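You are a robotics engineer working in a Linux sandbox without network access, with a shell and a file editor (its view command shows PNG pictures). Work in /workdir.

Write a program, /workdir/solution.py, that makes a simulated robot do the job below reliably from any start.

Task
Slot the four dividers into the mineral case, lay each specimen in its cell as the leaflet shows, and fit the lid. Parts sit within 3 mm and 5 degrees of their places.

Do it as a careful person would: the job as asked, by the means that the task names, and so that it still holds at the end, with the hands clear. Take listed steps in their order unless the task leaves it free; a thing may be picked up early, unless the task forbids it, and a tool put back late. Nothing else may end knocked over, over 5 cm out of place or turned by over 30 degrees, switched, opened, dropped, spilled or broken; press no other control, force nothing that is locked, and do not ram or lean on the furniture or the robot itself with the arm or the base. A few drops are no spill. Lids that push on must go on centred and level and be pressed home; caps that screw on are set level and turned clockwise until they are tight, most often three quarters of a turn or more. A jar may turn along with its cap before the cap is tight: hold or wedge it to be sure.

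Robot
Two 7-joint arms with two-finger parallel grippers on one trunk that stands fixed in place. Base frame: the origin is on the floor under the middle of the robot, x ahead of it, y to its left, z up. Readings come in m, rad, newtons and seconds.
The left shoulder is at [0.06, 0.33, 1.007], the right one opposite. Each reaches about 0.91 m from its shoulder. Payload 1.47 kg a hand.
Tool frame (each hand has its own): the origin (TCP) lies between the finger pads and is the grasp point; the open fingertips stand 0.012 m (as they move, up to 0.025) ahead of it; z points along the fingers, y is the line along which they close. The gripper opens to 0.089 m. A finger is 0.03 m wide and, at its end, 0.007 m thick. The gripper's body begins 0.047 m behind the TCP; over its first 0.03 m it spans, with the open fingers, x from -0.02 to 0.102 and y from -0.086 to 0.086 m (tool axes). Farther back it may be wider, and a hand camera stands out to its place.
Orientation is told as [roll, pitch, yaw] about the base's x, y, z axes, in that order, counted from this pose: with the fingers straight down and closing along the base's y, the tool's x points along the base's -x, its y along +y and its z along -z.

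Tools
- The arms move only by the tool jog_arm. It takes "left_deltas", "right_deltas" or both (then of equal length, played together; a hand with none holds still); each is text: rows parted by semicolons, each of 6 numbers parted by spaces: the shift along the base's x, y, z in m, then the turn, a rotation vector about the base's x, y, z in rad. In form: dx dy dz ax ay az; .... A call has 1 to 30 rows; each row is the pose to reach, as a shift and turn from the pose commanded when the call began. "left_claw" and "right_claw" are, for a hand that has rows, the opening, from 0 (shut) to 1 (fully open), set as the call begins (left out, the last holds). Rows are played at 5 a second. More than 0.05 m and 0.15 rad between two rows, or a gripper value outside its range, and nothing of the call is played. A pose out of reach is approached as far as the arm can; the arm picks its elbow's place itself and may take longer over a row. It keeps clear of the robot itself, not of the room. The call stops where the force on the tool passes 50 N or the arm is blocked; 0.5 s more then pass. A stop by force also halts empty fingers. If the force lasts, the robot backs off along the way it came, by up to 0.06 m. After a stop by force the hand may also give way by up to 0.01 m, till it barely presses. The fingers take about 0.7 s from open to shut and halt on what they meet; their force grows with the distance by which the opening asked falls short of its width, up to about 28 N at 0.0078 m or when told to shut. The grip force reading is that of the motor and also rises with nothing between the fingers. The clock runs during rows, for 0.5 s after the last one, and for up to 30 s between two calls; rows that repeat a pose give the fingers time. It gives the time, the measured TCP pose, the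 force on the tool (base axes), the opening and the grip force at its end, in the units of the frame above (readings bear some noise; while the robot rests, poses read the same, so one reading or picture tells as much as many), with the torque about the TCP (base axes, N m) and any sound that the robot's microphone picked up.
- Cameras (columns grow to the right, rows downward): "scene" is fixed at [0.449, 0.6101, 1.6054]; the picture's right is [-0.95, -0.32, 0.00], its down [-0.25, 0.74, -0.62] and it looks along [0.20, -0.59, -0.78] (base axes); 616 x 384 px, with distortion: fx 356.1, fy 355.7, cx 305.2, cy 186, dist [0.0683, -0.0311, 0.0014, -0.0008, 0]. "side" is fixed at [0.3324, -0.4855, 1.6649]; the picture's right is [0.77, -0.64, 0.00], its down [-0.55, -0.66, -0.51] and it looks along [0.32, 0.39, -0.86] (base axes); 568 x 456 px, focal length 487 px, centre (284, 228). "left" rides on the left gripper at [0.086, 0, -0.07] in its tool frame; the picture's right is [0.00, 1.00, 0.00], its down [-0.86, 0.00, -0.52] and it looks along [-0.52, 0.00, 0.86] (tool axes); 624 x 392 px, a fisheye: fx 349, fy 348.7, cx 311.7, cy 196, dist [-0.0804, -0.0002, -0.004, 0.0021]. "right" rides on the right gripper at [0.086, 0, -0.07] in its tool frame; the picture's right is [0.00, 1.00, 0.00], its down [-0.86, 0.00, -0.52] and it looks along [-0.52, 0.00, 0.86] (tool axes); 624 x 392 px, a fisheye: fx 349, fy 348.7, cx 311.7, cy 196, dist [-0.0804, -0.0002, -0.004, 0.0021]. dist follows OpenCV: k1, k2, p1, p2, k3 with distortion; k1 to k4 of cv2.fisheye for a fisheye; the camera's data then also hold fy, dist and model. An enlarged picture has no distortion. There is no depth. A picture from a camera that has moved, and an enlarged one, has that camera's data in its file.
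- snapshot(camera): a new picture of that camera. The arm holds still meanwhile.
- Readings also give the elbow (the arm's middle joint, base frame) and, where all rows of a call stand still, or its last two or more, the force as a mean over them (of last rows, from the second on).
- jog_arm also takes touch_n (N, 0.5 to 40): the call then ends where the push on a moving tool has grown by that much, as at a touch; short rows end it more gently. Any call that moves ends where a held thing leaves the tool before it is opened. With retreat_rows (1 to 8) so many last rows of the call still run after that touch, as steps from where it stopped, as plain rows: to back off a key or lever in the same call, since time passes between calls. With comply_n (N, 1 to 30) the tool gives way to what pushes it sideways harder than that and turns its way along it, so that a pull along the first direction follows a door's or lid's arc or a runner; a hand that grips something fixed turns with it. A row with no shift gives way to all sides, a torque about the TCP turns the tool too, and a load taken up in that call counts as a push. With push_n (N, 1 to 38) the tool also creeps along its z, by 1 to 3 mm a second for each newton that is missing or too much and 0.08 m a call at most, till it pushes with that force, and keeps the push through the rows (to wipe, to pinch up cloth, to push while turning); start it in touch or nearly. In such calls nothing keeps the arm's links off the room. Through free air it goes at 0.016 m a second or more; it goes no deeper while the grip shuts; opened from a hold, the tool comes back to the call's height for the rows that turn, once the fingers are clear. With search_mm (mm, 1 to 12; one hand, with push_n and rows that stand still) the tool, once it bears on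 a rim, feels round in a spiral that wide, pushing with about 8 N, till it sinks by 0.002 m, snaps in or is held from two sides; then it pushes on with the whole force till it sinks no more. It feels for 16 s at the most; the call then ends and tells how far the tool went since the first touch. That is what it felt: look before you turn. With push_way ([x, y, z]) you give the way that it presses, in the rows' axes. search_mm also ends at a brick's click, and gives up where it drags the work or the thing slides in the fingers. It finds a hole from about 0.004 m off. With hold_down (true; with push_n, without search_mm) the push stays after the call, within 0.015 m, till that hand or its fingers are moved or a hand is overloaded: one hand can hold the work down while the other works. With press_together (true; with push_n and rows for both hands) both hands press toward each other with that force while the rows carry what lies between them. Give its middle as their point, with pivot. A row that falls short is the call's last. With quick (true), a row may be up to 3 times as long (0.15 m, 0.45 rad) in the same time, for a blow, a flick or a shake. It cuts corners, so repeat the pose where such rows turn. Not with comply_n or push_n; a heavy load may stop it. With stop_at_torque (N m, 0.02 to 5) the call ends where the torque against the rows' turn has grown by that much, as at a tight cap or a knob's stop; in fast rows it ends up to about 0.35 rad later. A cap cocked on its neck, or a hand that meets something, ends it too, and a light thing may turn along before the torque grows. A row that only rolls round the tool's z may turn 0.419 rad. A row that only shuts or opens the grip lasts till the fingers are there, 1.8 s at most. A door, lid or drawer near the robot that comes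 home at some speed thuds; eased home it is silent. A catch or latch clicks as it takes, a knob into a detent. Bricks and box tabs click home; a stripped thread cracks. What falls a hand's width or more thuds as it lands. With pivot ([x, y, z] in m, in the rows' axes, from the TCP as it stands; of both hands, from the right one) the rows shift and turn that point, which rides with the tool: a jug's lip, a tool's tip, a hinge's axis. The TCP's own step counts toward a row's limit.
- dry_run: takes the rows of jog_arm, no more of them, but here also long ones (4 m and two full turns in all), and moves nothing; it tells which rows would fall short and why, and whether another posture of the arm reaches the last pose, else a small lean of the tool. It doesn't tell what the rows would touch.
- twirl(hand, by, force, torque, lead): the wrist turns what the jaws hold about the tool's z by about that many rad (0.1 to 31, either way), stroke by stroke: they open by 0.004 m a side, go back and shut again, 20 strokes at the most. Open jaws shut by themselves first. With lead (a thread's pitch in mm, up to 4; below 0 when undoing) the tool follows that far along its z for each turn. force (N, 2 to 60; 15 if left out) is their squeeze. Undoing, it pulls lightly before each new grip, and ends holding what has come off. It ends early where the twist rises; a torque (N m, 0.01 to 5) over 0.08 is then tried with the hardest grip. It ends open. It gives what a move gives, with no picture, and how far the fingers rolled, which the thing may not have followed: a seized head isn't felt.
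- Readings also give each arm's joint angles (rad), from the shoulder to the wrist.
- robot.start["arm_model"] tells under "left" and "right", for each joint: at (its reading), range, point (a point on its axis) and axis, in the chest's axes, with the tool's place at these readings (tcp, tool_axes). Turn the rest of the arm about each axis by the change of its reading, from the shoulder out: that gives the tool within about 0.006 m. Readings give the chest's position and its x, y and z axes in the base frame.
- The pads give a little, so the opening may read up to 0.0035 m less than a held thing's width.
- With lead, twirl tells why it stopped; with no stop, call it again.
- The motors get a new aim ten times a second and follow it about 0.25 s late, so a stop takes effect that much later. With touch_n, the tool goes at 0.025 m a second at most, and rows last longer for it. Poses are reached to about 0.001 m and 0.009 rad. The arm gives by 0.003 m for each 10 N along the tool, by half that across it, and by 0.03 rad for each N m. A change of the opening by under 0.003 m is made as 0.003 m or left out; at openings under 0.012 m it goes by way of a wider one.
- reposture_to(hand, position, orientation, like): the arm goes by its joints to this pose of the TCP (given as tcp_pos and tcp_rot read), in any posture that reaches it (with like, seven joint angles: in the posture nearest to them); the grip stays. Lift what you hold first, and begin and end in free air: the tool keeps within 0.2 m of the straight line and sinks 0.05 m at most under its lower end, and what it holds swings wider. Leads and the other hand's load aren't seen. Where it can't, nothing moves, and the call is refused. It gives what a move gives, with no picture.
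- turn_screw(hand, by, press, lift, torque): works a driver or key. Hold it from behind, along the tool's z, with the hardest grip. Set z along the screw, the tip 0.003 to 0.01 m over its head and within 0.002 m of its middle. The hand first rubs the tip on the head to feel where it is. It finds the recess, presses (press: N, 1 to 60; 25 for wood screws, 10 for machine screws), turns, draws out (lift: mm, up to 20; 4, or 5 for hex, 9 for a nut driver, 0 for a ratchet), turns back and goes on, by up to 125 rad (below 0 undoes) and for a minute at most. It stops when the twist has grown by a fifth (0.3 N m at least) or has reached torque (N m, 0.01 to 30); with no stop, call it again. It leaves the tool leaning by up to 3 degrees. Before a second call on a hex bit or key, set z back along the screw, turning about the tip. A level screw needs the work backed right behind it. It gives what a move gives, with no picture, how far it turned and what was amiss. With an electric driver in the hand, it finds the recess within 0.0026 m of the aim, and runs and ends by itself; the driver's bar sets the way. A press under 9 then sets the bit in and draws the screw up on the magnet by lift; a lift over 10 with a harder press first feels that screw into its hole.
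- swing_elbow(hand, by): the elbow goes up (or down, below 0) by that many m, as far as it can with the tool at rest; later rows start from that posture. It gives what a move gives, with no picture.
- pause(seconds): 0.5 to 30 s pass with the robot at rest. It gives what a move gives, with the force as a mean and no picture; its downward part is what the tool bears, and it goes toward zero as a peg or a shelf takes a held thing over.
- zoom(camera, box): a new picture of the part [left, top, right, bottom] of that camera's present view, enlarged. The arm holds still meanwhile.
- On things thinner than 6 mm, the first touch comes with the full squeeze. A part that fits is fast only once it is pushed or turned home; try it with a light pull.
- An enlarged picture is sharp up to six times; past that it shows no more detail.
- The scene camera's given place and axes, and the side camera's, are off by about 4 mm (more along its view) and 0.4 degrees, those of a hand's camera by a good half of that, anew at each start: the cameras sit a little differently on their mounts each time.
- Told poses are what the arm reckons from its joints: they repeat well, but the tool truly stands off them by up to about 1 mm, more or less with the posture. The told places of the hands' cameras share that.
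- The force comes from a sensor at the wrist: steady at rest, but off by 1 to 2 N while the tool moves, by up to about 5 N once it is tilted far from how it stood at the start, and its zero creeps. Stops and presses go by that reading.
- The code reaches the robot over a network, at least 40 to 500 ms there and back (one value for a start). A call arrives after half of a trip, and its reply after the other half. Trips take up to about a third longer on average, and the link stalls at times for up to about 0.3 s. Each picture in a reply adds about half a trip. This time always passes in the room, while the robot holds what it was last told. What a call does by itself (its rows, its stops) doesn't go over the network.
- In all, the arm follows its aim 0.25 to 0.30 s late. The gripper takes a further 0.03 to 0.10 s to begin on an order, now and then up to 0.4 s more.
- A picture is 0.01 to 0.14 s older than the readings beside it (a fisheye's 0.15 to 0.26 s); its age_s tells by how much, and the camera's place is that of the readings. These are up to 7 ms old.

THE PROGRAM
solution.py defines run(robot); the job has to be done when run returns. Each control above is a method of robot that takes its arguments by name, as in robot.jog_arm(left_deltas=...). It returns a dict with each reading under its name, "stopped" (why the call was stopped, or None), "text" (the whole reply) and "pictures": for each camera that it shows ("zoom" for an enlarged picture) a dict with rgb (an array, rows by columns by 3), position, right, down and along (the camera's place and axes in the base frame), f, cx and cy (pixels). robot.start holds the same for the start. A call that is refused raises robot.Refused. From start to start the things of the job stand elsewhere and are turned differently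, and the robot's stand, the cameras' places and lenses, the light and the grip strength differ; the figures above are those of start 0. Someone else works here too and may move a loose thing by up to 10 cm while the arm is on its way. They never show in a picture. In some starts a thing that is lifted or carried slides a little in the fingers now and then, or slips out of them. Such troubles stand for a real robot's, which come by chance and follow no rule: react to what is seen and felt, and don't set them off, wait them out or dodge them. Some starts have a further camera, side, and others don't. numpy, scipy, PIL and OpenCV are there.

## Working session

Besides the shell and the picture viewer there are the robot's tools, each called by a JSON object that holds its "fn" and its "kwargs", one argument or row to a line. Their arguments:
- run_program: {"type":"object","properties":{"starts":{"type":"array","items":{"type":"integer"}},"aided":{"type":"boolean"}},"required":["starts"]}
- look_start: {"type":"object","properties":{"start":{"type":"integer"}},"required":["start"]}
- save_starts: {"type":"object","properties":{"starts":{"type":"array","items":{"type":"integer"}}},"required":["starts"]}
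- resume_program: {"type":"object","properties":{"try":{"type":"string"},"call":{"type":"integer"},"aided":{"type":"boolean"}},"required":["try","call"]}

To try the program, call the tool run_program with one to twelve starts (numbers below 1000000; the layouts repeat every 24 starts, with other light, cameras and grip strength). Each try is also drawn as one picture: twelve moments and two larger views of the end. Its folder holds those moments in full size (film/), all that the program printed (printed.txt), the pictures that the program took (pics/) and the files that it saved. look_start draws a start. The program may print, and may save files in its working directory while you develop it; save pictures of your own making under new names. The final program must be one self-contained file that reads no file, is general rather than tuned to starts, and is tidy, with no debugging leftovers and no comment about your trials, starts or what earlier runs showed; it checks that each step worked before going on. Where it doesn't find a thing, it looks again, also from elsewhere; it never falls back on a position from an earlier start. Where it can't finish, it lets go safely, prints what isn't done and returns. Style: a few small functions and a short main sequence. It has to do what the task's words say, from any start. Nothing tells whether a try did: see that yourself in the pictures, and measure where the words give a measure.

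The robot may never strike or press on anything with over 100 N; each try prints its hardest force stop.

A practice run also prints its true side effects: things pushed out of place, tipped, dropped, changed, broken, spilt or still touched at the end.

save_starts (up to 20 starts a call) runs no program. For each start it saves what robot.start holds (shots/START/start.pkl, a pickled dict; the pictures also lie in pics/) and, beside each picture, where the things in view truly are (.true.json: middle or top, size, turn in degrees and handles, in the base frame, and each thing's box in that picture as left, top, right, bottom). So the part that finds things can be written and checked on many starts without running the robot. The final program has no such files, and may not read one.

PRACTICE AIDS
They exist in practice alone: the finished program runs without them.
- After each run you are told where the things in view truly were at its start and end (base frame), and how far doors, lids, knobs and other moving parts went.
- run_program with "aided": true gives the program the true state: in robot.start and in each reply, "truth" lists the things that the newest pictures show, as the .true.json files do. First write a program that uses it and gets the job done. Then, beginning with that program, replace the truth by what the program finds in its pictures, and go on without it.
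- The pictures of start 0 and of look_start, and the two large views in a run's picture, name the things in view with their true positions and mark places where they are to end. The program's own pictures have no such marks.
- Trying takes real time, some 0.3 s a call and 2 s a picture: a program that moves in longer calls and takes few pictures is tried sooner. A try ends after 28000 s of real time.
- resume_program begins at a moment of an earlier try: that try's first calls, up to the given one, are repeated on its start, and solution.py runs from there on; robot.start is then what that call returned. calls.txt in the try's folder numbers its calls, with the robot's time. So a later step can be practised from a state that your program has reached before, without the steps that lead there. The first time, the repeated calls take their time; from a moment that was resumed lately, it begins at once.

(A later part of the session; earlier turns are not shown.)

```bash
cd /workdir && cat src/kit.py src/stones.py
```

```text
# ---------------------------------------------------------------- the parts

Grips = namedtuple("Grips", "take hold width cost")  # tool poses on a part: as it is taken and once it is held


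def pinch(heading, pitch, tips, width):
    """Tool poses, turned and pitched about the closing line, with the middle of the fingertips at these points."""
    return pose(tips, np.outer(heading, UP)) @ pose(turn=np.outer(-pitch, (0, 1, 0))) @ DOWN @ pose(-tip(width) * UP)


def presses(point, start, shares):
    """Tool poses on a part at which the lowest edge of the shut fingertips lies on a point."""
    heading, x, y, *aside = between(shares, (-3.3, 3.3), *[(-0.6, 0.6)] * 2, *[(-0.006, 0.006)] * 2)
    T = tool_pose(point + np.c_[(*aside, 0 * x)], heading, np.c_[x, y])
    holds = inv(start) @ T @ pose(np.tanh(10 * T[:, 2, :3]) * (0.015, 0.007, tip(0)))
    return Grips(holds, holds, 0 * x, 20 * (x ** 2 + y ** 2) + 200 * norm(aside, axis=0))


class Part:
    """A rigid thing: its convex solids, what shows of it, its places in the case and where it was last seen."""
    yaws = np.radians(np.arange(-90, 90, 3))
    distance, zenith, span = 0.26, 0.45, 0.34  # how it is looked at
    slack = (0.01, 0.01, 0.01, 0.05, 0.05, 0.05)
    reaches = (0.012, 0.006, 0.003, 0.0015, 0.001)
    proof, glimpse = 0.55, 0.44               # the share of its outline that has to be seen: from all round, from one side
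    leeway = np.zeros(6)                      # how far beside its place it may be set
    play = np.ones(3)                         # the axes along which it can lie beside its place
    easy = 20                                 # the cost of a move up to which no better one is sought
    pose = None

    def bodies(self):
        return [] if self.pose is None else [put(self.pose, corners) for corners in self.solids]

    def screens(self):
        """The solids that hide what is behind them."""
        return self.bodies()

    def footprint(self, T, margin):
        """Points all over the area that it takes up when turned so, a little above what it would lie on."""
        low, high = self.solids[0].min(0), self.solids[0].max(0)
        return box(high - low + margin, (high + low) / 2, 0.015) @ T[:3, :3].T * (1, 1, 0) + 0.009 * UP

    def guesses(self, views):
        return [self.pose]

    def stances(self, up):
        """The directions in it that may point up when it is next set down, given the one that does now."""
        return [UP, up]

    def handles(self):
        """The pieces on which it can be pressed to draw it along."""
        return self.solids[-1:]

    def best(self, views, guesses, slack, marks):
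        """The pose that explains the views best, and how well; the first guess is the likeliest."""
        fits = [fit(views, T, marks, slack, reaches) for T in guesses for reaches in (self.reaches, self.reaches[2:])]
        return fits[np.argmax([support + 0.05 * (index == 0) for index, (_, support) in enumerate(fits)])]

    def measure(self, views, guesses=None):
        return self.best(views, guesses or self.guesses(views), self.slack, self.marks)

    def refine(self, views, slack):
        """The pose within this slack of the last one that explains the views, and how well."""
        return fit(views, self.pose, self.marks, slack, self.reaches[1:])


class Board(Part):
    """The craft board, with the table, the leaflet behind it and the bench on its right."""
    name, colours, height = "board", ["board"], 0.0
    stencils = [ring((0.32, 0.78), 0.012, 1) + ring((0.344, 0.804), 0.012, -1)]
    yaws = np.radians(np.arange(-30, 31, 2))
    slack = (0.02, 0.02, 0.001, 0.001, 0.001, 0.05)
    marks = [(box((0.32, 0.78, 0.008), (0, 0, -0.004)), -3 * WARM)]
    solids = [marks[0][0], box((2, 2, 0.01), (0, 0, -0.013)), box((0.8, 0.4, 0.18), (0.28, -0.78, 0.08)),
              np.r_[box((0.2, 1.1, 0), (0.29, 0, 0)), box((0.05, 0.5, 0), (0.37, 0, 0.28))]]
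    area = box((0.39, 1.1, 0.01), (-0.01, 0, 0))

    def screens(self):
        return []


class Case(Part):
    name, colours, height = "case", PALE, 0.0
    labels = {name: box((0.0141, 0.0238, 0.0001), (*cell, 0.009))
              for name, cell in zip(SPECIMENS, product((0.06, 0, -0.06), (0.068, 0, -0.068)))}
    stencils = [ring((0.176, 0.2), 0.03, 1) + ring((0.206, 0.23), 0.015, -1)]
    slack = (0.01, 0.01, 0.008, 0.02, 0.02, 0.05)
    solids = frame((0.198, 0.222, RIM), 0.011, (0, 0, RIM / 2)) + [box((0.198, 0.222, FLOOR), (0, 0, FLOOR / 2))]

    def __init__(self):
        self.signs = {"walls": (box((0.198, 0.222, RIM), (0, 0, RIM / 2)), WARM)}
        self.marks = self.signs.values()
        for name, corners in self.labels.items():
            self.show(name, corners)

    def show(self, name, corners):
        """Use what stands out from the lining by its hue as a mark: first its label, later its specimen."""
        hue = np.log(np.add(COLOURS[name], 12) / np.add(COLOURS["lining"], 12)) @ (np.eye(3) - 1 / 3)
        if norm(hue) > 0.2:
            self.signs[name] = (corners, 5 * hue / (hue @ hue))

    def screens(self):
        return self.bodies()[:-1]

    def guesses(self, views):
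        return [self.pose @ pose(turn=turn * UP) for turn in (0, np.pi)]


class Divider(Part):
    colours, height = PALE, 0.012
    slack = (0.01, 0.01, 0.01, 0.3, 0.1, 0.05)
    slide = (0.01, 0.0002, 0.01, 0.002, 0.1, 0.001)  # how it may shift in the fingers
    zenith, release, elbowroom, play = 0.65, 0.012, 0.01, (0, 1, 1)
    lead, press = 0.022, 6.0                 # the depth of its guides and the force to seat it

    def __init__(self, name, length, middle, yaw):
        self.name, self.length = name, length
        self.places = pose((*middle, FLOOR + self.height), (yaw * UP, (yaw + np.pi) * UP))
        self.solids = [box((length, 0.004, 0.024))]
        self.marks = [(self.solids[0], None)]
        self.notches = [(side * 0.034, 0, 0.007) if length > 0.2 else (side * 0.03, 0, -0.007) for side in (-1, 1)]
        thirds = [[((length / 3, width), (along, across), weight) for width, across, weight in
                   ((0.006, 0, 0.8), (0.024, 0, 0.3), (0.004, -0.02, -0.55), (0.004, 0.02, -0.55))]
                  for along in (-length / 3, 0, length / 3)]
        ends = [[((length, 0.006), (0, 0), 0.5), ((0.01, 0.006), (side * (length / 2 - 0.006), 0), 0.5),
                 ((0.01, 0.006), (side * (length / 2 + 0.008), 0), -0.5)] for side in (-1, 1)]
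        self.stencils = thirds + ends

    def shading(self, T, eye):
        """The long faces that show to an eye: the upper one is brighter than all round it, a side is yellower."""
        size, sight = np.ptp(self.solids[0], axis=0), put(inv(T), eye)[1:] / norm(eye - T[:3, 3])
        for normal, width in zip(np.eye(3)[1:] * np.sign(sight)[:, None], abs(sight) * (0.024, 0.004)):
            tint, least = (BRIGHT, 0.001) if T[2, :3] @ normal > 0.7 else (YELLOW, 0.004)
            if width > least:
                yield box(size * (normal == 0), normal * size / 2), tint

    def guesses(self, views):
        """The last pose, and poses near it, standing or fallen, that are pale and lie along lines in the views."""
        rails, core = box((self.length, 0.004, 0.024), step=(0.018, 1, 1)), box((self.length, 0, 0.016), step=(0.03, 1, 1))
        gaps = [np.where(view.free, 1 - np.exp(-view.line_gaps(self.pose[:3, 3]) / 0.003), 0.5) for view in views]
        pale = [sum(map(likeness(view.rgb[::3, ::3]).get, PALE)) for view in views]
        level = pose([*self.pose[:2, 3], BOARD], np.arctan2(self.pose[1, 0], self.pose[0, 0]) * UP)

        def poses(shares, scope):
            *at, yaw, pitch, roll = between(shares, *np.outer((1, 1, 0, 7, 3, 0), (-scope, scope))
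                                            + [(0, 0), (0, 0), (-0.006, 0.055), (0, 0), (0, 0), (-2, 2)])
            return level @ pose(np.transpose(at), Rotation.from_euler("ZYX", np.c_[yaw, pitch, roll]).as_rotvec())

        def cost(T):
            return sum(np.average(sample(gap, view.pixels(put(T, rails)), 0.5), 1,
                                  (put(inv(T), view.camera[None, :3, 3]) * rails > 0)[..., 1:].any(2))
                       - sample(like, view.pixels(put(T, core)) / 3, 0.5).mean(1) / 2
                       for view, gap, like in zip(views, gaps, pale))
        return [self.pose] + [poses(search(lambda shares: cost(poses(shares, scope)), 6), scope)[0]
                              for scope in np.linspace(0.015, 0.085, 8)]

    def notching(self, view, T):
        """How much its colour is broken where it has its notches in this pose."""
        facing = (0, 0.002 * np.sign(put(inv(T), view.camera[:3, 3])[1]), 0)
        colour, seen = view.colours(view.pixels(put(T, [box((0.02, 0, 0), notch, 0.001) + facing for notch in self.notches])))
        level = np.log(colour + 12)
        return (norm(level - np.median(level, 1, keepdims=True), axis=2) * seen).max(1).min()

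    def measure(self, views, guesses=None):
        return self.best(views, guesses or self.guesses(views), self.slack, self.shading)

    def best(self, views, *how):
        """The best pose, turned over if the notches show on the other edge."""
        T, support = super().best(views, *how)
        both = T @ pose(turn=[(0, 0, 0), (np.pi, 0, 0)])
        return max(both, key=lambda T: np.mean([self.notching(view, T) for view in views]) + 0.1 * T[2, 2]), support

    def stances(self, up):
        """One that has fallen stays so, and one that stands on its head is toppled."""
        flat = np.sign(up) * (0, 1, 0)
        return [UP if up[2] > 0.55 else flat if up[2] > -0.55 else 0.5 * flat - 0.8 * UP]

    def handles(self):
        return [box((0.03, 0.004, 0.024), (side * 0.07, 0, 0)) for side in (-1, 1)]

    def grips(self, start, shares):
        if abs(start[2, 2]) < 0.55:
            return self.edge_grips(pose(turn=(-np.sign(start[2, 1]) * np.pi / 2, 0, 0)), shares)
        return self.face_grips(pose(turn=(np.pi * (start[2, 2] < 0), 0, 0)), shares)

    def face_grips(self, upright, shares):
        """Pinches on its faces. A leaning hand tips the divider, which its holder allows by 0.12 rad."""
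        side, pitch, lean, along, height = between(shares, (0, 1), (-0.25, 0.6), (-0.4, 0.4), (-0.012, 0.012), (-0.009, 0.004))
        height += 0.015 * abs(np.sin(pitch))
        holds = pinch(np.pi * side.round(), pitch, np.c_[along, 0 * along, height], 0.004)
        middle = height / 2 + 0.006
        pivot = np.outer(middle - (middle + 0.012) * 0.12 / np.maximum(abs(lean), 0.12), UP)
        takes = pose(pivot, np.outer(lean, (1, 0, 0))) @ pose(-pivot) @ holds
        costs = 12 * abs(lean) + 30 * abs(along) + 100 * abs(height + 0.006 - 0.02 * abs(lean)) + abs(pitch - 0.25)
        return Grips(upright @ takes, upright @ holds, 0.004 + 0 * pitch, costs + 1e3 * (height > 0.006))

    def edge_grips(self, flat, shares):
        """Pinches across its edges as it lies flat, far enough from its middle to leave that free."""
        side, pitch, lean, along, depth = between(shares, (0, 1), (-0.4, 0.4), (-0.09, 0.09), (-0.025, 0.025), (0.002, 0.007))
        height = 0.015 * abs(np.sin(pitch)) + 0.012 * abs(lean) - depth
        holds = flat @ pinch(np.pi * side.round(), pitch, np.c_[along + 0.052 * np.sign(along), 0 * along, height], 0.024)
        takes = flat @ pose(turn=np.outer(lean, (1, 0, 0))) @ inv(flat) @ holds
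        costs = 40 * abs(lean) + 30 * abs(along) + 20 * abs(pitch) + 4e5 * (0.007 - depth) ** 2
        return Grips(takes, holds, 0.024 + 0 * pitch, costs)

    def holders(self):
        """The blocks on the board between which it stands at first."""
        return [put(self.pose, box((0.024, 0.022, 0.008), (side * (self.length / 2 - 0.028), 0, -0.008)))
                for side in (-1, 1)]


class Lid(Part):
    name, colours, height = "lid", ["frame"], 0.013
    places = pose((0, 0, RIM + 0.007), (0 * UP, np.pi * UP))
    stencils = [ring((0.198, 0.222), 0.02, 1) + ring((0.158, 0.182), 0.01, -0.5) + ring((0.218, 0.242), 0.01, -0.5)]
    slack = (0.01, 0.01, 0.01, 0.1, 0.1, 0.05)
    slide = (0.003, 0.003, 0.003, 0.05, 0.05, 0.05)
    release, elbowroom = 0.012, 0.0
    lead, press, glimpse = 0.003, 15.0, 0.38
    solids = [box((0.198, 0.222, 0.013), (0, 0, -0.0065)), box((0.02, 0.02, 0.02), (0, 0, 0.01))]
    marks = [(box((0.198, 0.222, 0.008), (0, 0, -0.004)), WARM), (box((0.1594, 0.1834, 0)), -WARM)]

    def screens(self):
        bars = frame((0.198, 0.222, 0.013), 0.02, (0, 0, -0.0065))
        return [] if self.pose is None else [put(self.pose, corners) for corners in bars + self.solids[1:]]

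    def guesses(self, views):
        return [nudge(self.pose, rise * UP, turn * UP) for rise in (0, 0.035) for turn in (0, np.pi / 2)]

    def grips(self, start, shares):
        """Pinches on its knob."""
        heading, pitch = between(shares, (-np.pi, np.pi), (-0.2, 0.6))
        ahead = 0.007 * np.tan(pitch)
        tips = np.c_[ahead * np.cos(heading), ahead * np.sin(heading), 0.002 + 0.015 * abs(np.sin(pitch))]
        holds = pinch(heading, pitch, tips, 0.02)
        return Grips(holds, holds, 0.0215 + 0 * pitch, abs(pitch))


class Specimen(Part):
    height, yaws = 0.0105, [0.0]
    distance, span = 0.19, 0.1
    stencils = [[((0.028, 0.028), (0, 0), 1), side] for side in ring((0.06, 0.06), 0.008, -4)]
    slack = (0.004, 0.004, 0.004, 0.15, 0.15, 0.2)
    reaches, proof = (0.003, 0.002, 0.001, 0.0007, 0.0005), 0.5
    slide = (0.003, 0.003, 0.003, 0.15, 0.15, 0.15)
    release, elbowroom = 0.0025, 0.04
    lead, easy, leeway = -1, 4, (0.0015, 0.0015, 0, 0.05, 0.05, 0.03)
    turns = np.r_[Rotation.from_rotvec(np.outer(np.arange(0, 6.28, 0.05), UP)).as_matrix(),
                  Rotation.random(30000, random_state=1).as_matrix()]

    def __init__(self, name, case):
        self.name, self.colours, self.case = name, [name], case
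        self.places = pose([case.labels[name].mean(0) * (1, 1, 0) + (0.003, 0, FLOOR + self.height)])
        self.solids = [np.array([corner.split(",") for corner in SPECIMENS[name].split()], float) / 1e4]
        self.marks = [(self.solids[0], None)]
        ends = np.unique(np.sort(ConvexHull(self.solids[0]).simplices[:, [0, 1, 1, 2, 2, 0]].reshape(-1, 2)), axis=0)
        self.ridges = np.r_[self.solids[0], np.vstack(np.array([(1, 3), (2, 2), (3, 1)]) / 4 @ self.solids[0][ends])]

    def screens(self):
        return []

    def stances(self, up):
        """Upright, or so near it that it falls upright, or on a firm face on the way there, or else as it lies."""
        ups = -faces(self.solids[0])[:, :3]
        rocked = -(put(pose(turn=box((0.18, 0.18, 0.18), step=0.1)), ups) @ self.solids[0].T).min(2)
        firm = [face for face in ups[rocked.argmin(0) == len(rocked) // 2] if up[2] + 0.1 < face[2] < 0.9]
        near = [(0.9 * UP + 0.43 * up * (1, 1, 0) / norm(up[:2]))] if up[2] < 0.6 else []
        return [stance for stance in [UP, *near, *sorted(firm, key=lambda face: -face[2]), up] if stance @ up > 0.05]

    def middle(self, views):
        """The point near its last place about which all views show most of its colour."""
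        shifts, scores = box((0.08, 0.08, 0.03), step=0.002)[None], []
        for view in views:
            like = cv2.GaussianBlur(likeness(view.rgb[::4, ::4])[self.name], (0, 0), 0.0018 * view.scale(self.pose[:3, 3]))
            scores.append(sample(like, view.pixels(self.pose[:3, 3] + shifts) / 4))
        return self.pose[:3, 3] + shifts[0, np.argmax(np.mean(np.sqrt(scores), 0) - 2 * norm(shifts, axis=2))]

    def silhouette(self, view, middle):
        """The planes that touch the specimen's outline about its middle, where that is not hidden or on its label."""
        grid = np.dstack(np.meshgrid(np.arange(-90, 91), np.arange(-90, 91))) * 0.0003
        pixels = view.pixels(middle) + grid * view.scale(middle)
        colour, seen = view.colours(pixels)
        radius, level = norm(grid, axis=2), np.log(colour + 12)
        labels = np.uint8(np.select([radius < 0.005, ~seen, radius < 0.014, radius < 0.025], [1, 0, 3, 2]))
        grey = level.mean(2, keepdims=True)
        cv2.grabCut(np.uint8(np.clip(128 + 45 * (grey - 4.5) + 170 * (level - grey), 0, 255)), labels, None,
                    np.zeros((1, 65)), np.zeros((1, 65)), 3, cv2.GC_INIT_WITH_MASK)
        inside = cv2.morphologyEx(labels & 1, cv2.MORPH_OPEN, cv2.getStructuringElement(cv2.MORPH_ELLIPSE, (7, 7)))
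        blobs = cv2.connectedComponents(inside)[1]
        blob, normals = blobs == blobs[90, 90], pose(turn=np.outer(np.arange(0, 6.28, 0.2), UP))[:, :2, 0]
        outmost = (pixels[blob] @ normals.T).argmax(0)
        _, plain = view.past([put(self.case.pose, self.case.labels[self.name])]).colours(pixels)
        shown = cv2.erode(np.uint8(plain), np.ones((7, 7)))[blob][outmost] > 0
        return view.tangents(pixels[blob][outmost], normals)[shown]

    def guesses(self, views):
        """The last pose, then upright turns and all others, by how well they fill its silhouettes, which may lack a glossy rim."""
        yield self.pose
        middle = self.middle(views)
        planes = np.vstack([self.silhouette(view, middle) for view in views])
        if len(planes) < 10:
            return
        across, offset = planes[:, :3], planes[:, 3] - planes[:, :3] @ middle
        gaps = offset - np.vstack([(across @ turns @ self.solids[0].T).max(2) for turns in np.array_split(self.turns, 20)])
        shifts, squares = np.zeros((len(gaps), 3)), (across[:, :, None] * across[:, None]).reshape(-1, 9)
        for spread in (0.003, 0.0015, 0.001, 0.0004):
            misses = gaps - shifts @ across.T
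            strictness = np.where(misses < 0, 0.1, 1)
            matches = 1 / (1 + strictness * (misses / spread) ** 2)
            weights = strictness * matches
            shifts = np.linalg.solve((weights @ squares).reshape(-1, 3, 3) + 0.02 * np.eye(3), (weights * gaps @ across)[..., None])[..., 0]
        scores = matches.mean(1) + (self.turns[:, 2, 2] > 0.9999)
        for _ in range(250):
            best = scores.argmax()
            scores[(self.turns * self.turns[best]).sum((1, 2)) > 1 + 2 * np.cos(0.3)] = -1
            yield pose(middle + shifts[best], Rotation.from_matrix(self.turns[best]).as_rotvec())

    def measure(self, views, guesses=None):
        fits = (fit(views, T, self.marks, self.slack, self.reaches) for T in guesses or self.guesses(views))
        return next((found for found in fits if found[1] > self.proof), (self.pose, 0))

    def grips(self, start, shares):
        """Grips from all sides, best where the pads meet it well behind their tips, at places opposite each other."""
        heading, pitch, roll, aside, depth = between(shares, (-3.3, 3.3), (-0.6, 1.05), (-0.45, 0.45), (-0.009, 0.009), (0, 0.014))
        turns = pose(turn=turn_of(inv(start))) @ pinch(heading, pitch, (0, 0, 0), 0) @ pose(turn=np.outer(roll, (1, 0, 0)))
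        points = self.ridges @ turns[:, :3, :3]
        across, padded = points[..., 1], points[..., 2] < depth[:, None] - 0.004
        weights = [(padded * np.exp(side * across / 0.0003))[..., None] for side in (-1, 1)]
        near, far = [(weight * points).sum(1) / weight.sum(1) for weight in weights]
        width, turns[:, :3, 3] = np.ptp(across, axis=1), 0
        holds = turns @ pose(np.c_[(near + far)[:, 0] / 2 + aside, across.max(1) - width / 2, depth - tip(width)])
        lowest = put(holds, np.concatenate(fingers(width), 1))[..., 2].min(1) + self.height
        missed = width - np.ptp(padded * across, axis=1)
        costs = (norm((far - near)[:, ::2], axis=1) / 0.008) ** 2 + (missed / 0.0007) ** 2 + 40 * abs(aside)
        return Grips(holds, holds, width, costs + 800 * np.maximum(0.002 - lowest, 0) * (start[2, 2] > 0.7))

# The specimens in the leaflet's order, far row first and from left to right, each with its corners
# (x,y,z in 0.1 mm) as the leaflet shows it lying in its cell.
SPECIMENS = {
    "jasper": """
        -33,-142,-105 106,76,-105 60,136,-105 -123,-91,-65 -23,-175,-52 113,-120,-61 146,24,-62 40,171,-49
        -83,145,-59 -137,68,-44 -138,67,-60 -141,53,-61 -140,0,20 18,-174,29 125,-86,20 131,90,30 50,163,17
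        -100,136,31 -115,-137,48 70,-65,103 126,95,43 126,102,40 -43,-90,117 25,115,110 -82,62,115""",
    "malachite": """
        -121,-57,-105 -5,-142,-105 108,-62,-105 110,43,-105 -19,149,-105 -119,60,-105 -143,-3,-43 -95,-162,-73
        60,-168,-47 137,-11,-44 99,128,-42 38,190,-68 -138,-29,24 -42,-186,19 -35,-191,16 1,180,29 -123,123,27
        -21,-120,104 65,-172,48 148,-12,49 83,136,48 39,90,104 -123,123,43 -128,103,36 -97,20,80 69,-59,113""",
    "quartz": """
        -23,-141,-105 -12,-148,-105 84,-108,-105 96,65,-105 12,147,-105 -73,121,-105 -140,-105,-61 -18,-174,-54
        -7,-176,-55 156,-8,-43 74,147,-56 -18,170,-67 -155,45,-44 -97,-152,34 92,-133,-34 133,-93,31 25,170,24
        -157,-16,44 -59,-78,98 -3,-175,49 135,50,43 74,68,103 -80,141,47 -83,62,93 49,-92,111""",
    "sodalite": """
        -128,-3,-105 -24,-138,-105 117,-14,-105 24,143,-105 -88,119,-105 -150,-6,-71 -89,-143,-51 34,-192,-47
        126,65,-67 11,183,-63 -3,192,-67 -109,119,-59 130,-116,-31 154,49,30 51,160,31 -134,52,21 -70,-84,103
        -108,-141,37 6,-167,43 117,-90,40 81,-45,84 -73,158,44 41,101,108 -86,44,119""",
    "sulphur": """
        -114,-68,-105 8,-141,-105 77,122,-105 5,163,-105 -124,-74,-46 -28,-173,-65 129,-110,-73 152,-5,-67
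        54,169,-39 -76,153,-48 -150,56,-66 65,-175,23 -108,127,27 -153,25,29 -74,-59,103 -83,-154,48 149,-75,50
        97,41,89 138,82,43 59,165,43 -35,114,98 19,-105,107""",
    "amethyst": """
        -124,-36,-105 -37,-147,-105 72,-124,-105 115,29,-105 34,145,-105 -71,124,-105 -141,-10,-47 -90,-154,-57
        134,-36,-50 98,133,-63 -26,168,-74 -105,-148,27 111,-132,21 -44,185,26 -135,74,28 -26,-109,103 -15,-178,44
        137,-3,52 77,69,82 72,167,42 -75,76,99 72,-59,111""",
    "rhodonite": """
        -5,-147,-105 83,-107,-105 116,50,-105 1,161,-105 -134,-107,-54 24,-185,-73 123,-77,-48 147,23,-55 84,165,-71
        -68,180,-46 -156,56,-48 -144,-44,23 59,-149,33 -124,89,21 -42,-175,41 45,-98,87 159,-19,37 78,81,97
        110,128,37 -31,178,39 -81,59,97 -57,-74,109 -49,-83,105""",
    "obsidian": """
        -47,-124,-105 101,-89,-105 116,46,-105 55,134,-105 -103,90,-105 -130,-54,-62 141,13,-47 106,160,-37
        -56,185,-46 -148,47,-56 -50,-165,24 -15,-185,-35 115,-117,19 116,-109,26 139,21,16 78,177,31 -80,-53,94
        -108,-116,36 75,93,96 -61,160,50 -144,38,43 28,-96,117 -41,99,116""",
    "calcite": """
        -118,-4,-105 -72,-118,-105 49,-127,-105 123,-12,-105 56,126,-105 -55,126,-105 27,-182,-49 133,-67,-58
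        121,119,-39 0,178,-64 -116,118,-37 -45,-179,16 -41,-179,19 117,-94,18 158,26,17 -59,165,31 -147,-88,52
        -1,-109,89 91,20,82 94,141,39 -51,106,104 -159,58,39 -85,-31,111"""}
```

```bash
cd /workdir && cat src/geom.py src/arm.py
```

```text
# ---------------------------------------------------------------- geometry

def pose(at=(0, 0, 0), turn=(0, 0, 0)):
    """The pose with this position and rotation vector, or a stack of them."""
    at, turn = np.broadcast_arrays(np.array(at, float), np.array(turn, float))
    T = np.zeros(at.shape[:-1] + (4, 4))
    T[..., :3, :3], T[..., :3, 3], T[..., 3, 3] = Rotation.from_rotvec(turn.copy()).as_matrix(), at, 1
    return T


def turn_of(T):
    return Rotation.from_matrix(T[..., :3, :3]).as_rotvec()


def yaw_of(T):
    return np.arctan2(T[..., 1, 0] - T[..., 0, 1], T[..., 0, 0] + T[..., 1, 1])


def put(T, points):
    return np.asarray(points, float) @ np.swapaxes(T[..., :3, :3], -1, -2) + (T[:, None, :3, 3] if T.ndim > 2 else T[:3, 3])


def nudge(T, shift=(0, 0, 0), turn=(0, 0, 0)):
    """T shifted, and turned about its own origin, along the base's axes."""
    return pose(T[..., :3, 3] + shift, turn) @ pose(-T[..., :3, 3]) @ T


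def blend(A, B, share):
    """The pose, or the poses, that lie this share of the way from A to B."""
    return nudge(A, np.multiply.outer(share, (B - A)[:3, 3]), np.multiply.outer(share, turn_of(B @ inv(A))))


def apart(A, B):
    """The distance and the angle between two poses."""
    return norm(A[:3, 3] - B[:3, 3]), norm(turn_of(inv(A) @ B))


def wrap(angle):
    return (angle + np.pi) % (2 * np.pi) - np.pi


def box(size, middle=(0, 0, 0), step=np.inf):
    """The corners of a box, or a grid of points in it."""
    counts = np.maximum(np.ceil(np.divide(size, step)), 1).astype(int) + 1
    return np.array(list(product(*(np.linspace(-.5, .5, count) for count in counts)))) * size + middle


def frame(size, width, middle):
    """The four bars of a rectangular frame."""
    return [box(np.where(axis, width, size), middle + side * (np.array(size) - width) / 2 * axis)
            for axis in np.eye(3)[:2] for side in (-1, 1)]


def faces(corners):
    """The planes of a convex body, as rows of outward normal and offset."""
    return np.unique(ConvexHull(corners).equations.round(5), axis=0)


def clearance(points, solids, ample=0.01):
    """How far each set of points keeps from the solids and from all that is under them, up to what is ample."""
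    flat = np.float32(points.reshape(-1, 3).T)
    gaps, least, most = np.full(flat.shape[1], ample), flat.min(1, initial=9), flat.max(1, initial=-9)
    for corners in solids:
        low, high = np.float32(corners.min(0) - (ample, ample, 9)), np.float32(corners.max(0) + ample)
        if (low < most).all() and (least < high).all():
            near = np.flatnonzero(((flat > low[:, None]) & (flat < high[:, None])).all(0))
            planes = faces(np.r_[corners, corners * [1, 1, 0]])
            gaps[near] = np.minimum(gaps[near], (planes[:, :3] @ flat[:, near] + planes[:, 3:]).max(0))
    return gaps.reshape(points.shape[:-1]).min(-1)


def search(cost, size, count=2500):
    """The point of a unit cube, of so many dimensions, with about the least cost."""
    tries = RANDOM.random((count, size))
    for _ in range(7):
        best = tries[np.argsort(cost(tries))[:20]]
        steps = RANDOM.normal(size=(240, size)) * 10 ** RANDOM.uniform(-2.7, -0.7, (240, size))
        tries = np.r_[best, np.clip(np.repeat(best, 12, 0) + steps, 0, 1)]
    return best[:1]


def between(shares, *ranges):
    """The columns of shares from 0 to 1, each stretched to its range."""
    return [low + (high - low) * share for share, (low, high) in zip(shares.T, ranges)]


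def tool_pose(at, heading, lean=(0, 0)):
    """A hand pointing down: its camera's side faces the heading, its fingers lean along x and y."""
    return pose(at, np.dot(lean, [(0, -1, 0), (1, 0, 0)])) @ pose(turn=np.multiply.outer(heading, UP)) @ DOWN


def attitude(T):
    """The heading and the lean of a tool pose."""
    x, y, z = np.moveaxis(T[..., :3, 2], -1, 0)
    ratio = 1 / np.sinc(np.arctan2(np.hypot(x, y), -z) / np.pi)
    return np.stack([yaw_of(T @ DOWN), x * ratio, y * ratio], -1)


# ---------------------------------------------------------------- arms

PALM = [((0.046, 0.172, 0.06), (0.003, 0, -0.077)), ((0.09, 0.07, 0.06), (0.065, 0, -0.077)),
        ((0.11, 0.11, 0.2), (0, 0, -0.2))]          # gripper body, camera and wrist, as sizes and middles
POSTURE = [-0.7, 0.3, 0.0, 1.6, 0.0, 1.3, 0.0]      # joint angles of a resting arm


def tip(width):
    """How far the fingertips stand ahead of the TCP at this opening."""
    return 0.025 - 2.5 * (width - 0.018) ** 2


def skin(size):
    """Points on a box's broad sides, and close together round its far end."""
    end = [box((*size[:2], 0), (0, 0, size[2] / 2), step) for step in ((0.0012, 1, 1), (1, 0.0012, 1))]
    return np.unique(np.vstack([box(size, step=(0.01, 1, 0.004)), *end]), axis=0)


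def fingers(width, shape=box):
    """The convex pieces of both fingers in the tool's frame, at one opening or at each of several."""
    width = np.asarray(width)[..., None]
    return [shape(size) + np.stack([0 * width, side * (width / 2 + out), tip(width) - back], -1)
            for side in (-1, 1) for size, out, back in (((0.030, 0.007, 0.037), 0.0035, 0.0185),
                                                        ((0.015, 0.007, 0.031), 0.0102, 0.0215),
                                                        ((0.024, 0.02, 0.040), 0.008, 0.057))]


def hand(T, widths, shape=skin):
    """Points all over the fingers, the gripper's body and the wrist, for a stack of tool poses."""
    body = np.vstack([box(size, middle, 0.045) for size, middle in PALM])
    return np.concatenate([put(T, np.concatenate(fingers(widths + np.zeros(len(T)), shape), 1)), put(T, body)], 1)


def raised(T, height):
    return nudge(T, max(0, height - T[2, 3]) * UP)


def backed(T, distance=0.05):
    """A tool pose drawn back along its fingers."""
    return T @ pose(np.multiply.outer(distance, -UP))


class Arm:
    """One arm with its gripper, its camera and the part that it holds."""

    def __init__(self, robot, side):
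        self.robot, self.side, self.sign = robot, side, 1 if side == "left" else -1
        self.shoulder = np.array([0.06, 0.33 * self.sign, 0]) + robot.start["chest position"]
        self.load, self.grip, self.parked = None, None, False
        self.read(robot.start)
        self.lens, self.mount, self.aim = robot.start["pictures"][side], np.eye(4), self.pose
        self.camera = inv(self.pose) @ camera_pose(self.lens)

    def read(self, reply):
        """Take in a reply's readings. What is held goes along with the hand, unless it has slipped out."""
        self.pose = pose(reply[self.side + "_tcp_pos"])
        self.pose[:3, :3] = Rotation.from_euler("xyz", reply[self.side + "_tcp_rot"]).as_matrix() * [-1, 1, -1]
        self.width, self.joints, self.elbow = (reply[self.side + key] for key in ("_width", "_joint angles", "_elbow"))
        if self.load:
            self.load.pose = self.pose @ self.grip
            if self.width < 0.002 or "left the tool" in str(reply["stopped"]):
                self.load.pose[2, 3], self.load = BOARD + FLOOR + self.load.height, None
        return reply

    def bodies(self):
        """The convex pieces of the hand, and the forearm."""
        forearm = np.r_[box((0.13, 0.13, 0.13), put(self.pose, -0.25 * UP)), box((0.13, 0.13, 0.13), self.elbow)]
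        return [put(self.pose, piece) for piece in fingers(self.width) + [box(*piece) for piece in PALM]] + [forearm]

    def bearing(self, point):
        return np.arctan2(point[..., 1] - self.shoulder[1], point[..., 0] - self.shoulder[0])

    def room(self, T):
        """How far tool poses stay within the arm's reach and the wrist's travel; below 0 is beyond."""
        along = T[..., :3, 2]
        span = T[..., :3, 3] - 0.2468 * along - self.shoulder
        axial = (span * along).sum(-1)
        out = span - axial[..., None] * along
        stretch = np.hypot(axial, norm(out, axis=-1) - 0.076)
        roll = np.arctan2((out * T[..., :3, 1]).sum(-1), (out * T[..., :3, 0]).sum(-1))
        bend = 2 * stretch - 0.245 - np.arcsin(axial / norm(span, axis=-1))
        return np.min([0.644 - stretch, (2.75 - abs(roll)) / 10, (bend - 0.2) / 10, (-along[..., 2] - 0.45) / 5], axis=0)

    def jog(self, poses, width=None, **how):
        """Play tool poses as rows; tells whether the arm got to the last one."""
        self.parked = False
        if width is not None:
            how[self.side + "_claw"] = float(np.clip(width / OPEN, 0, 1))
        for first in range(0, len(poses), 30):
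            batch = poses[first:first + 30]
            rows = [np.r_[(T - self.aim)[:3, 3], turn_of(T @ inv(self.aim))] for T in batch]
            how[self.side + "_deltas"] = ";".join(" ".join(f"{value:.5f}" for value in row) for row in rows)
            stopped = self.read(self.robot.jog_arm(**how))["stopped"]
            # Rows count from the commanded pose; the readings scatter round it, so they only correct it in part.
            row = min(batch, key=lambda T: np.dot(apart(T, self.pose), (1, 0.1))) if stopped else batch[-1]
            miss = np.dot(apart(row, self.pose), (1, 0.1))
            self.aim = blend(row, self.pose, 0.25 if miss < 0.003 else 1.0)
            if stopped or miss > 0.007:
                return False
        return True

    def move(self, *goals, pace=1.0, **how):
        """Go through tool poses in straight lines, turning the way that the wrist can."""
        rows, last = [], np.r_[self.aim[:3, 3], attitude(self.aim)]
        middle = self.bearing(last) + self.sign * self.joints[6]
        last[3] = middle + wrap(last[3] - middle)
        for goal in goals:
            new = np.r_[goal[:3, 3], attitude(goal)]
            new[3] = self.bearing(new) + wrap(new[3] - self.bearing(new))
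            step = new - last
            count = int(max(norm(step[:3]) / 0.028, (abs(step[3]) + norm(step[4:])) / 0.08) / pace) + 1
            rows += [last + step * (1 - np.cos(np.pi * (i + 1) / count)) / 2 for i in range(count)]
            last = new
        return self.jog([tool_pose(row[:3], row[3], row[4:]) for row in rows + [last]], **how)

    def travel(self, goal, **how):
        """Go to a pose over all that stands on the table; an arm that falls short tries again from its rest."""
        for attempt in range(2):
            if attempt or abs(self.joints[2]) > 1.4:
                self.park()
            if self.move(raised(self.aim, 0.86), raised(goal, 0.86), goal, **how):
                return True
        return False

    def feel(self, goal, force, step=0.00125):
        """Go straight to a pose until the hand feels this force; tells how far short of it it ended."""
        count = int(np.dot(apart(self.aim, goal), (1, 0.1)) / step) + 1
        self.jog(blend(self.aim, goal, np.r_[np.arange(count) + 1, count] / count), touch_n=force)
        return apart(self.pose, goal)[0]

    def open_to(self, width):
        self.jog([self.aim] * 2, width)

    def let_go(self, spare, distance=0.05):
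        """Open the fingers by so much and draw them back."""
        self.load = None
        self.open_to(self.width + spare)
        self.move(backed(self.aim, distance), pace=0.2)

    def over(self, T, height=0.055):
        """A tool pose raised until all of the held part is at least this high above the board."""
        return nudge(T, max(0, BOARD + height - put(T @ self.grip, np.vstack(self.load.solids))[:, 2].min()) * UP)

    def park(self):
        """Go to a rest at the robot's side, and untwist the arm there."""
        if not self.parked:
            rest = tool_pose((0.48, 0.71 * self.sign, 1.03), 0.7 * self.sign)
            if not self.move(raised(self.aim, 0.92), rest) or abs(self.joints[2]) > 0.8:
                with suppress(self.robot.Refused):
                    self.read(self.robot.reposture_to(hand=self.side, position=rest[:3, 3].tolist(), like=POSTURE,
                                                      orientation=[0, 0, wrap(0.7 * self.sign + np.pi)]))
                    self.aim = self.pose
        self.parked = True

    def zoom(self, frame):
        return self.robot.zoom(camera=self.side, box=frame)["pictures"]["zoom"]

    def look(self, point=None, span=None):
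        """An enlarged view of what lies within this span about a point, or else the camera's whole view."""
        size = np.array(self.lens["rgb"].shape[1::-1])
        middle = half = size / 2
        if span:
            seen = put(inv(self.pose @ self.camera), point)
            half = np.clip(np.arctan(span / 2 / norm(seen)) * self.lens["f"], 52, 190)
            middle = np.clip(seen[:2] / norm(seen) * 1.03 * self.lens["f"] + middle, half, size - half)
        picture = self.zoom([int(v) for v in np.r_[middle - half, middle + half]])
        self.pose = camera_pose(picture) @ inv(self.camera)
        in_view = fingers(self.width) + [box((0.04, 0.16, 0.02), (0, 0, -0.057))]
        return View(picture, self.mount, [put(self.pose, piece) for piece in in_view])

    def facing(self, T, point, distance):
        """Tool poses shifted so that a point lies at this distance in the middle of the camera's view."""
        camera = T @ self.camera
        return nudge(T, point - camera[..., :3, 3] - (distance * camera[..., :3, 2].T).T)

    def vantage(self, point, distance, azimuth, zenith, solids):
        """A pose within reach and clear of the solids from which the camera looks at a point about that way."""
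        way = np.array([np.cos(azimuth) * np.sin(zenith), np.sin(azimuth) * np.sin(zenith), -np.cos(zenith)])

        def poses(shares):
            heading, x, y, back = between(shares, (-3.2, 3.2), (-0.9, 0.9), (-0.9, 0.9), (0, 0.25))
            return self.facing(tool_pose((0, 0, 0), heading, np.c_[x, y]), point, distance + back)

        def cost(shares):
            T = poses(shares)
            gaps = clearance(hand(nudge(T, -0.015 * UP), OPEN, box), solids)
            return (norm((T @ self.camera)[:, :3, 2] - way, axis=1) + 0.5 * (1 + T[:, 2, 2]) + 0.5 * shares[:, 3]
                    + 100 * np.maximum(0.015 - self.room(T), 0) + 1000 * (0.01 - gaps))
        return poses(search(cost, 4, 600))[0]
```

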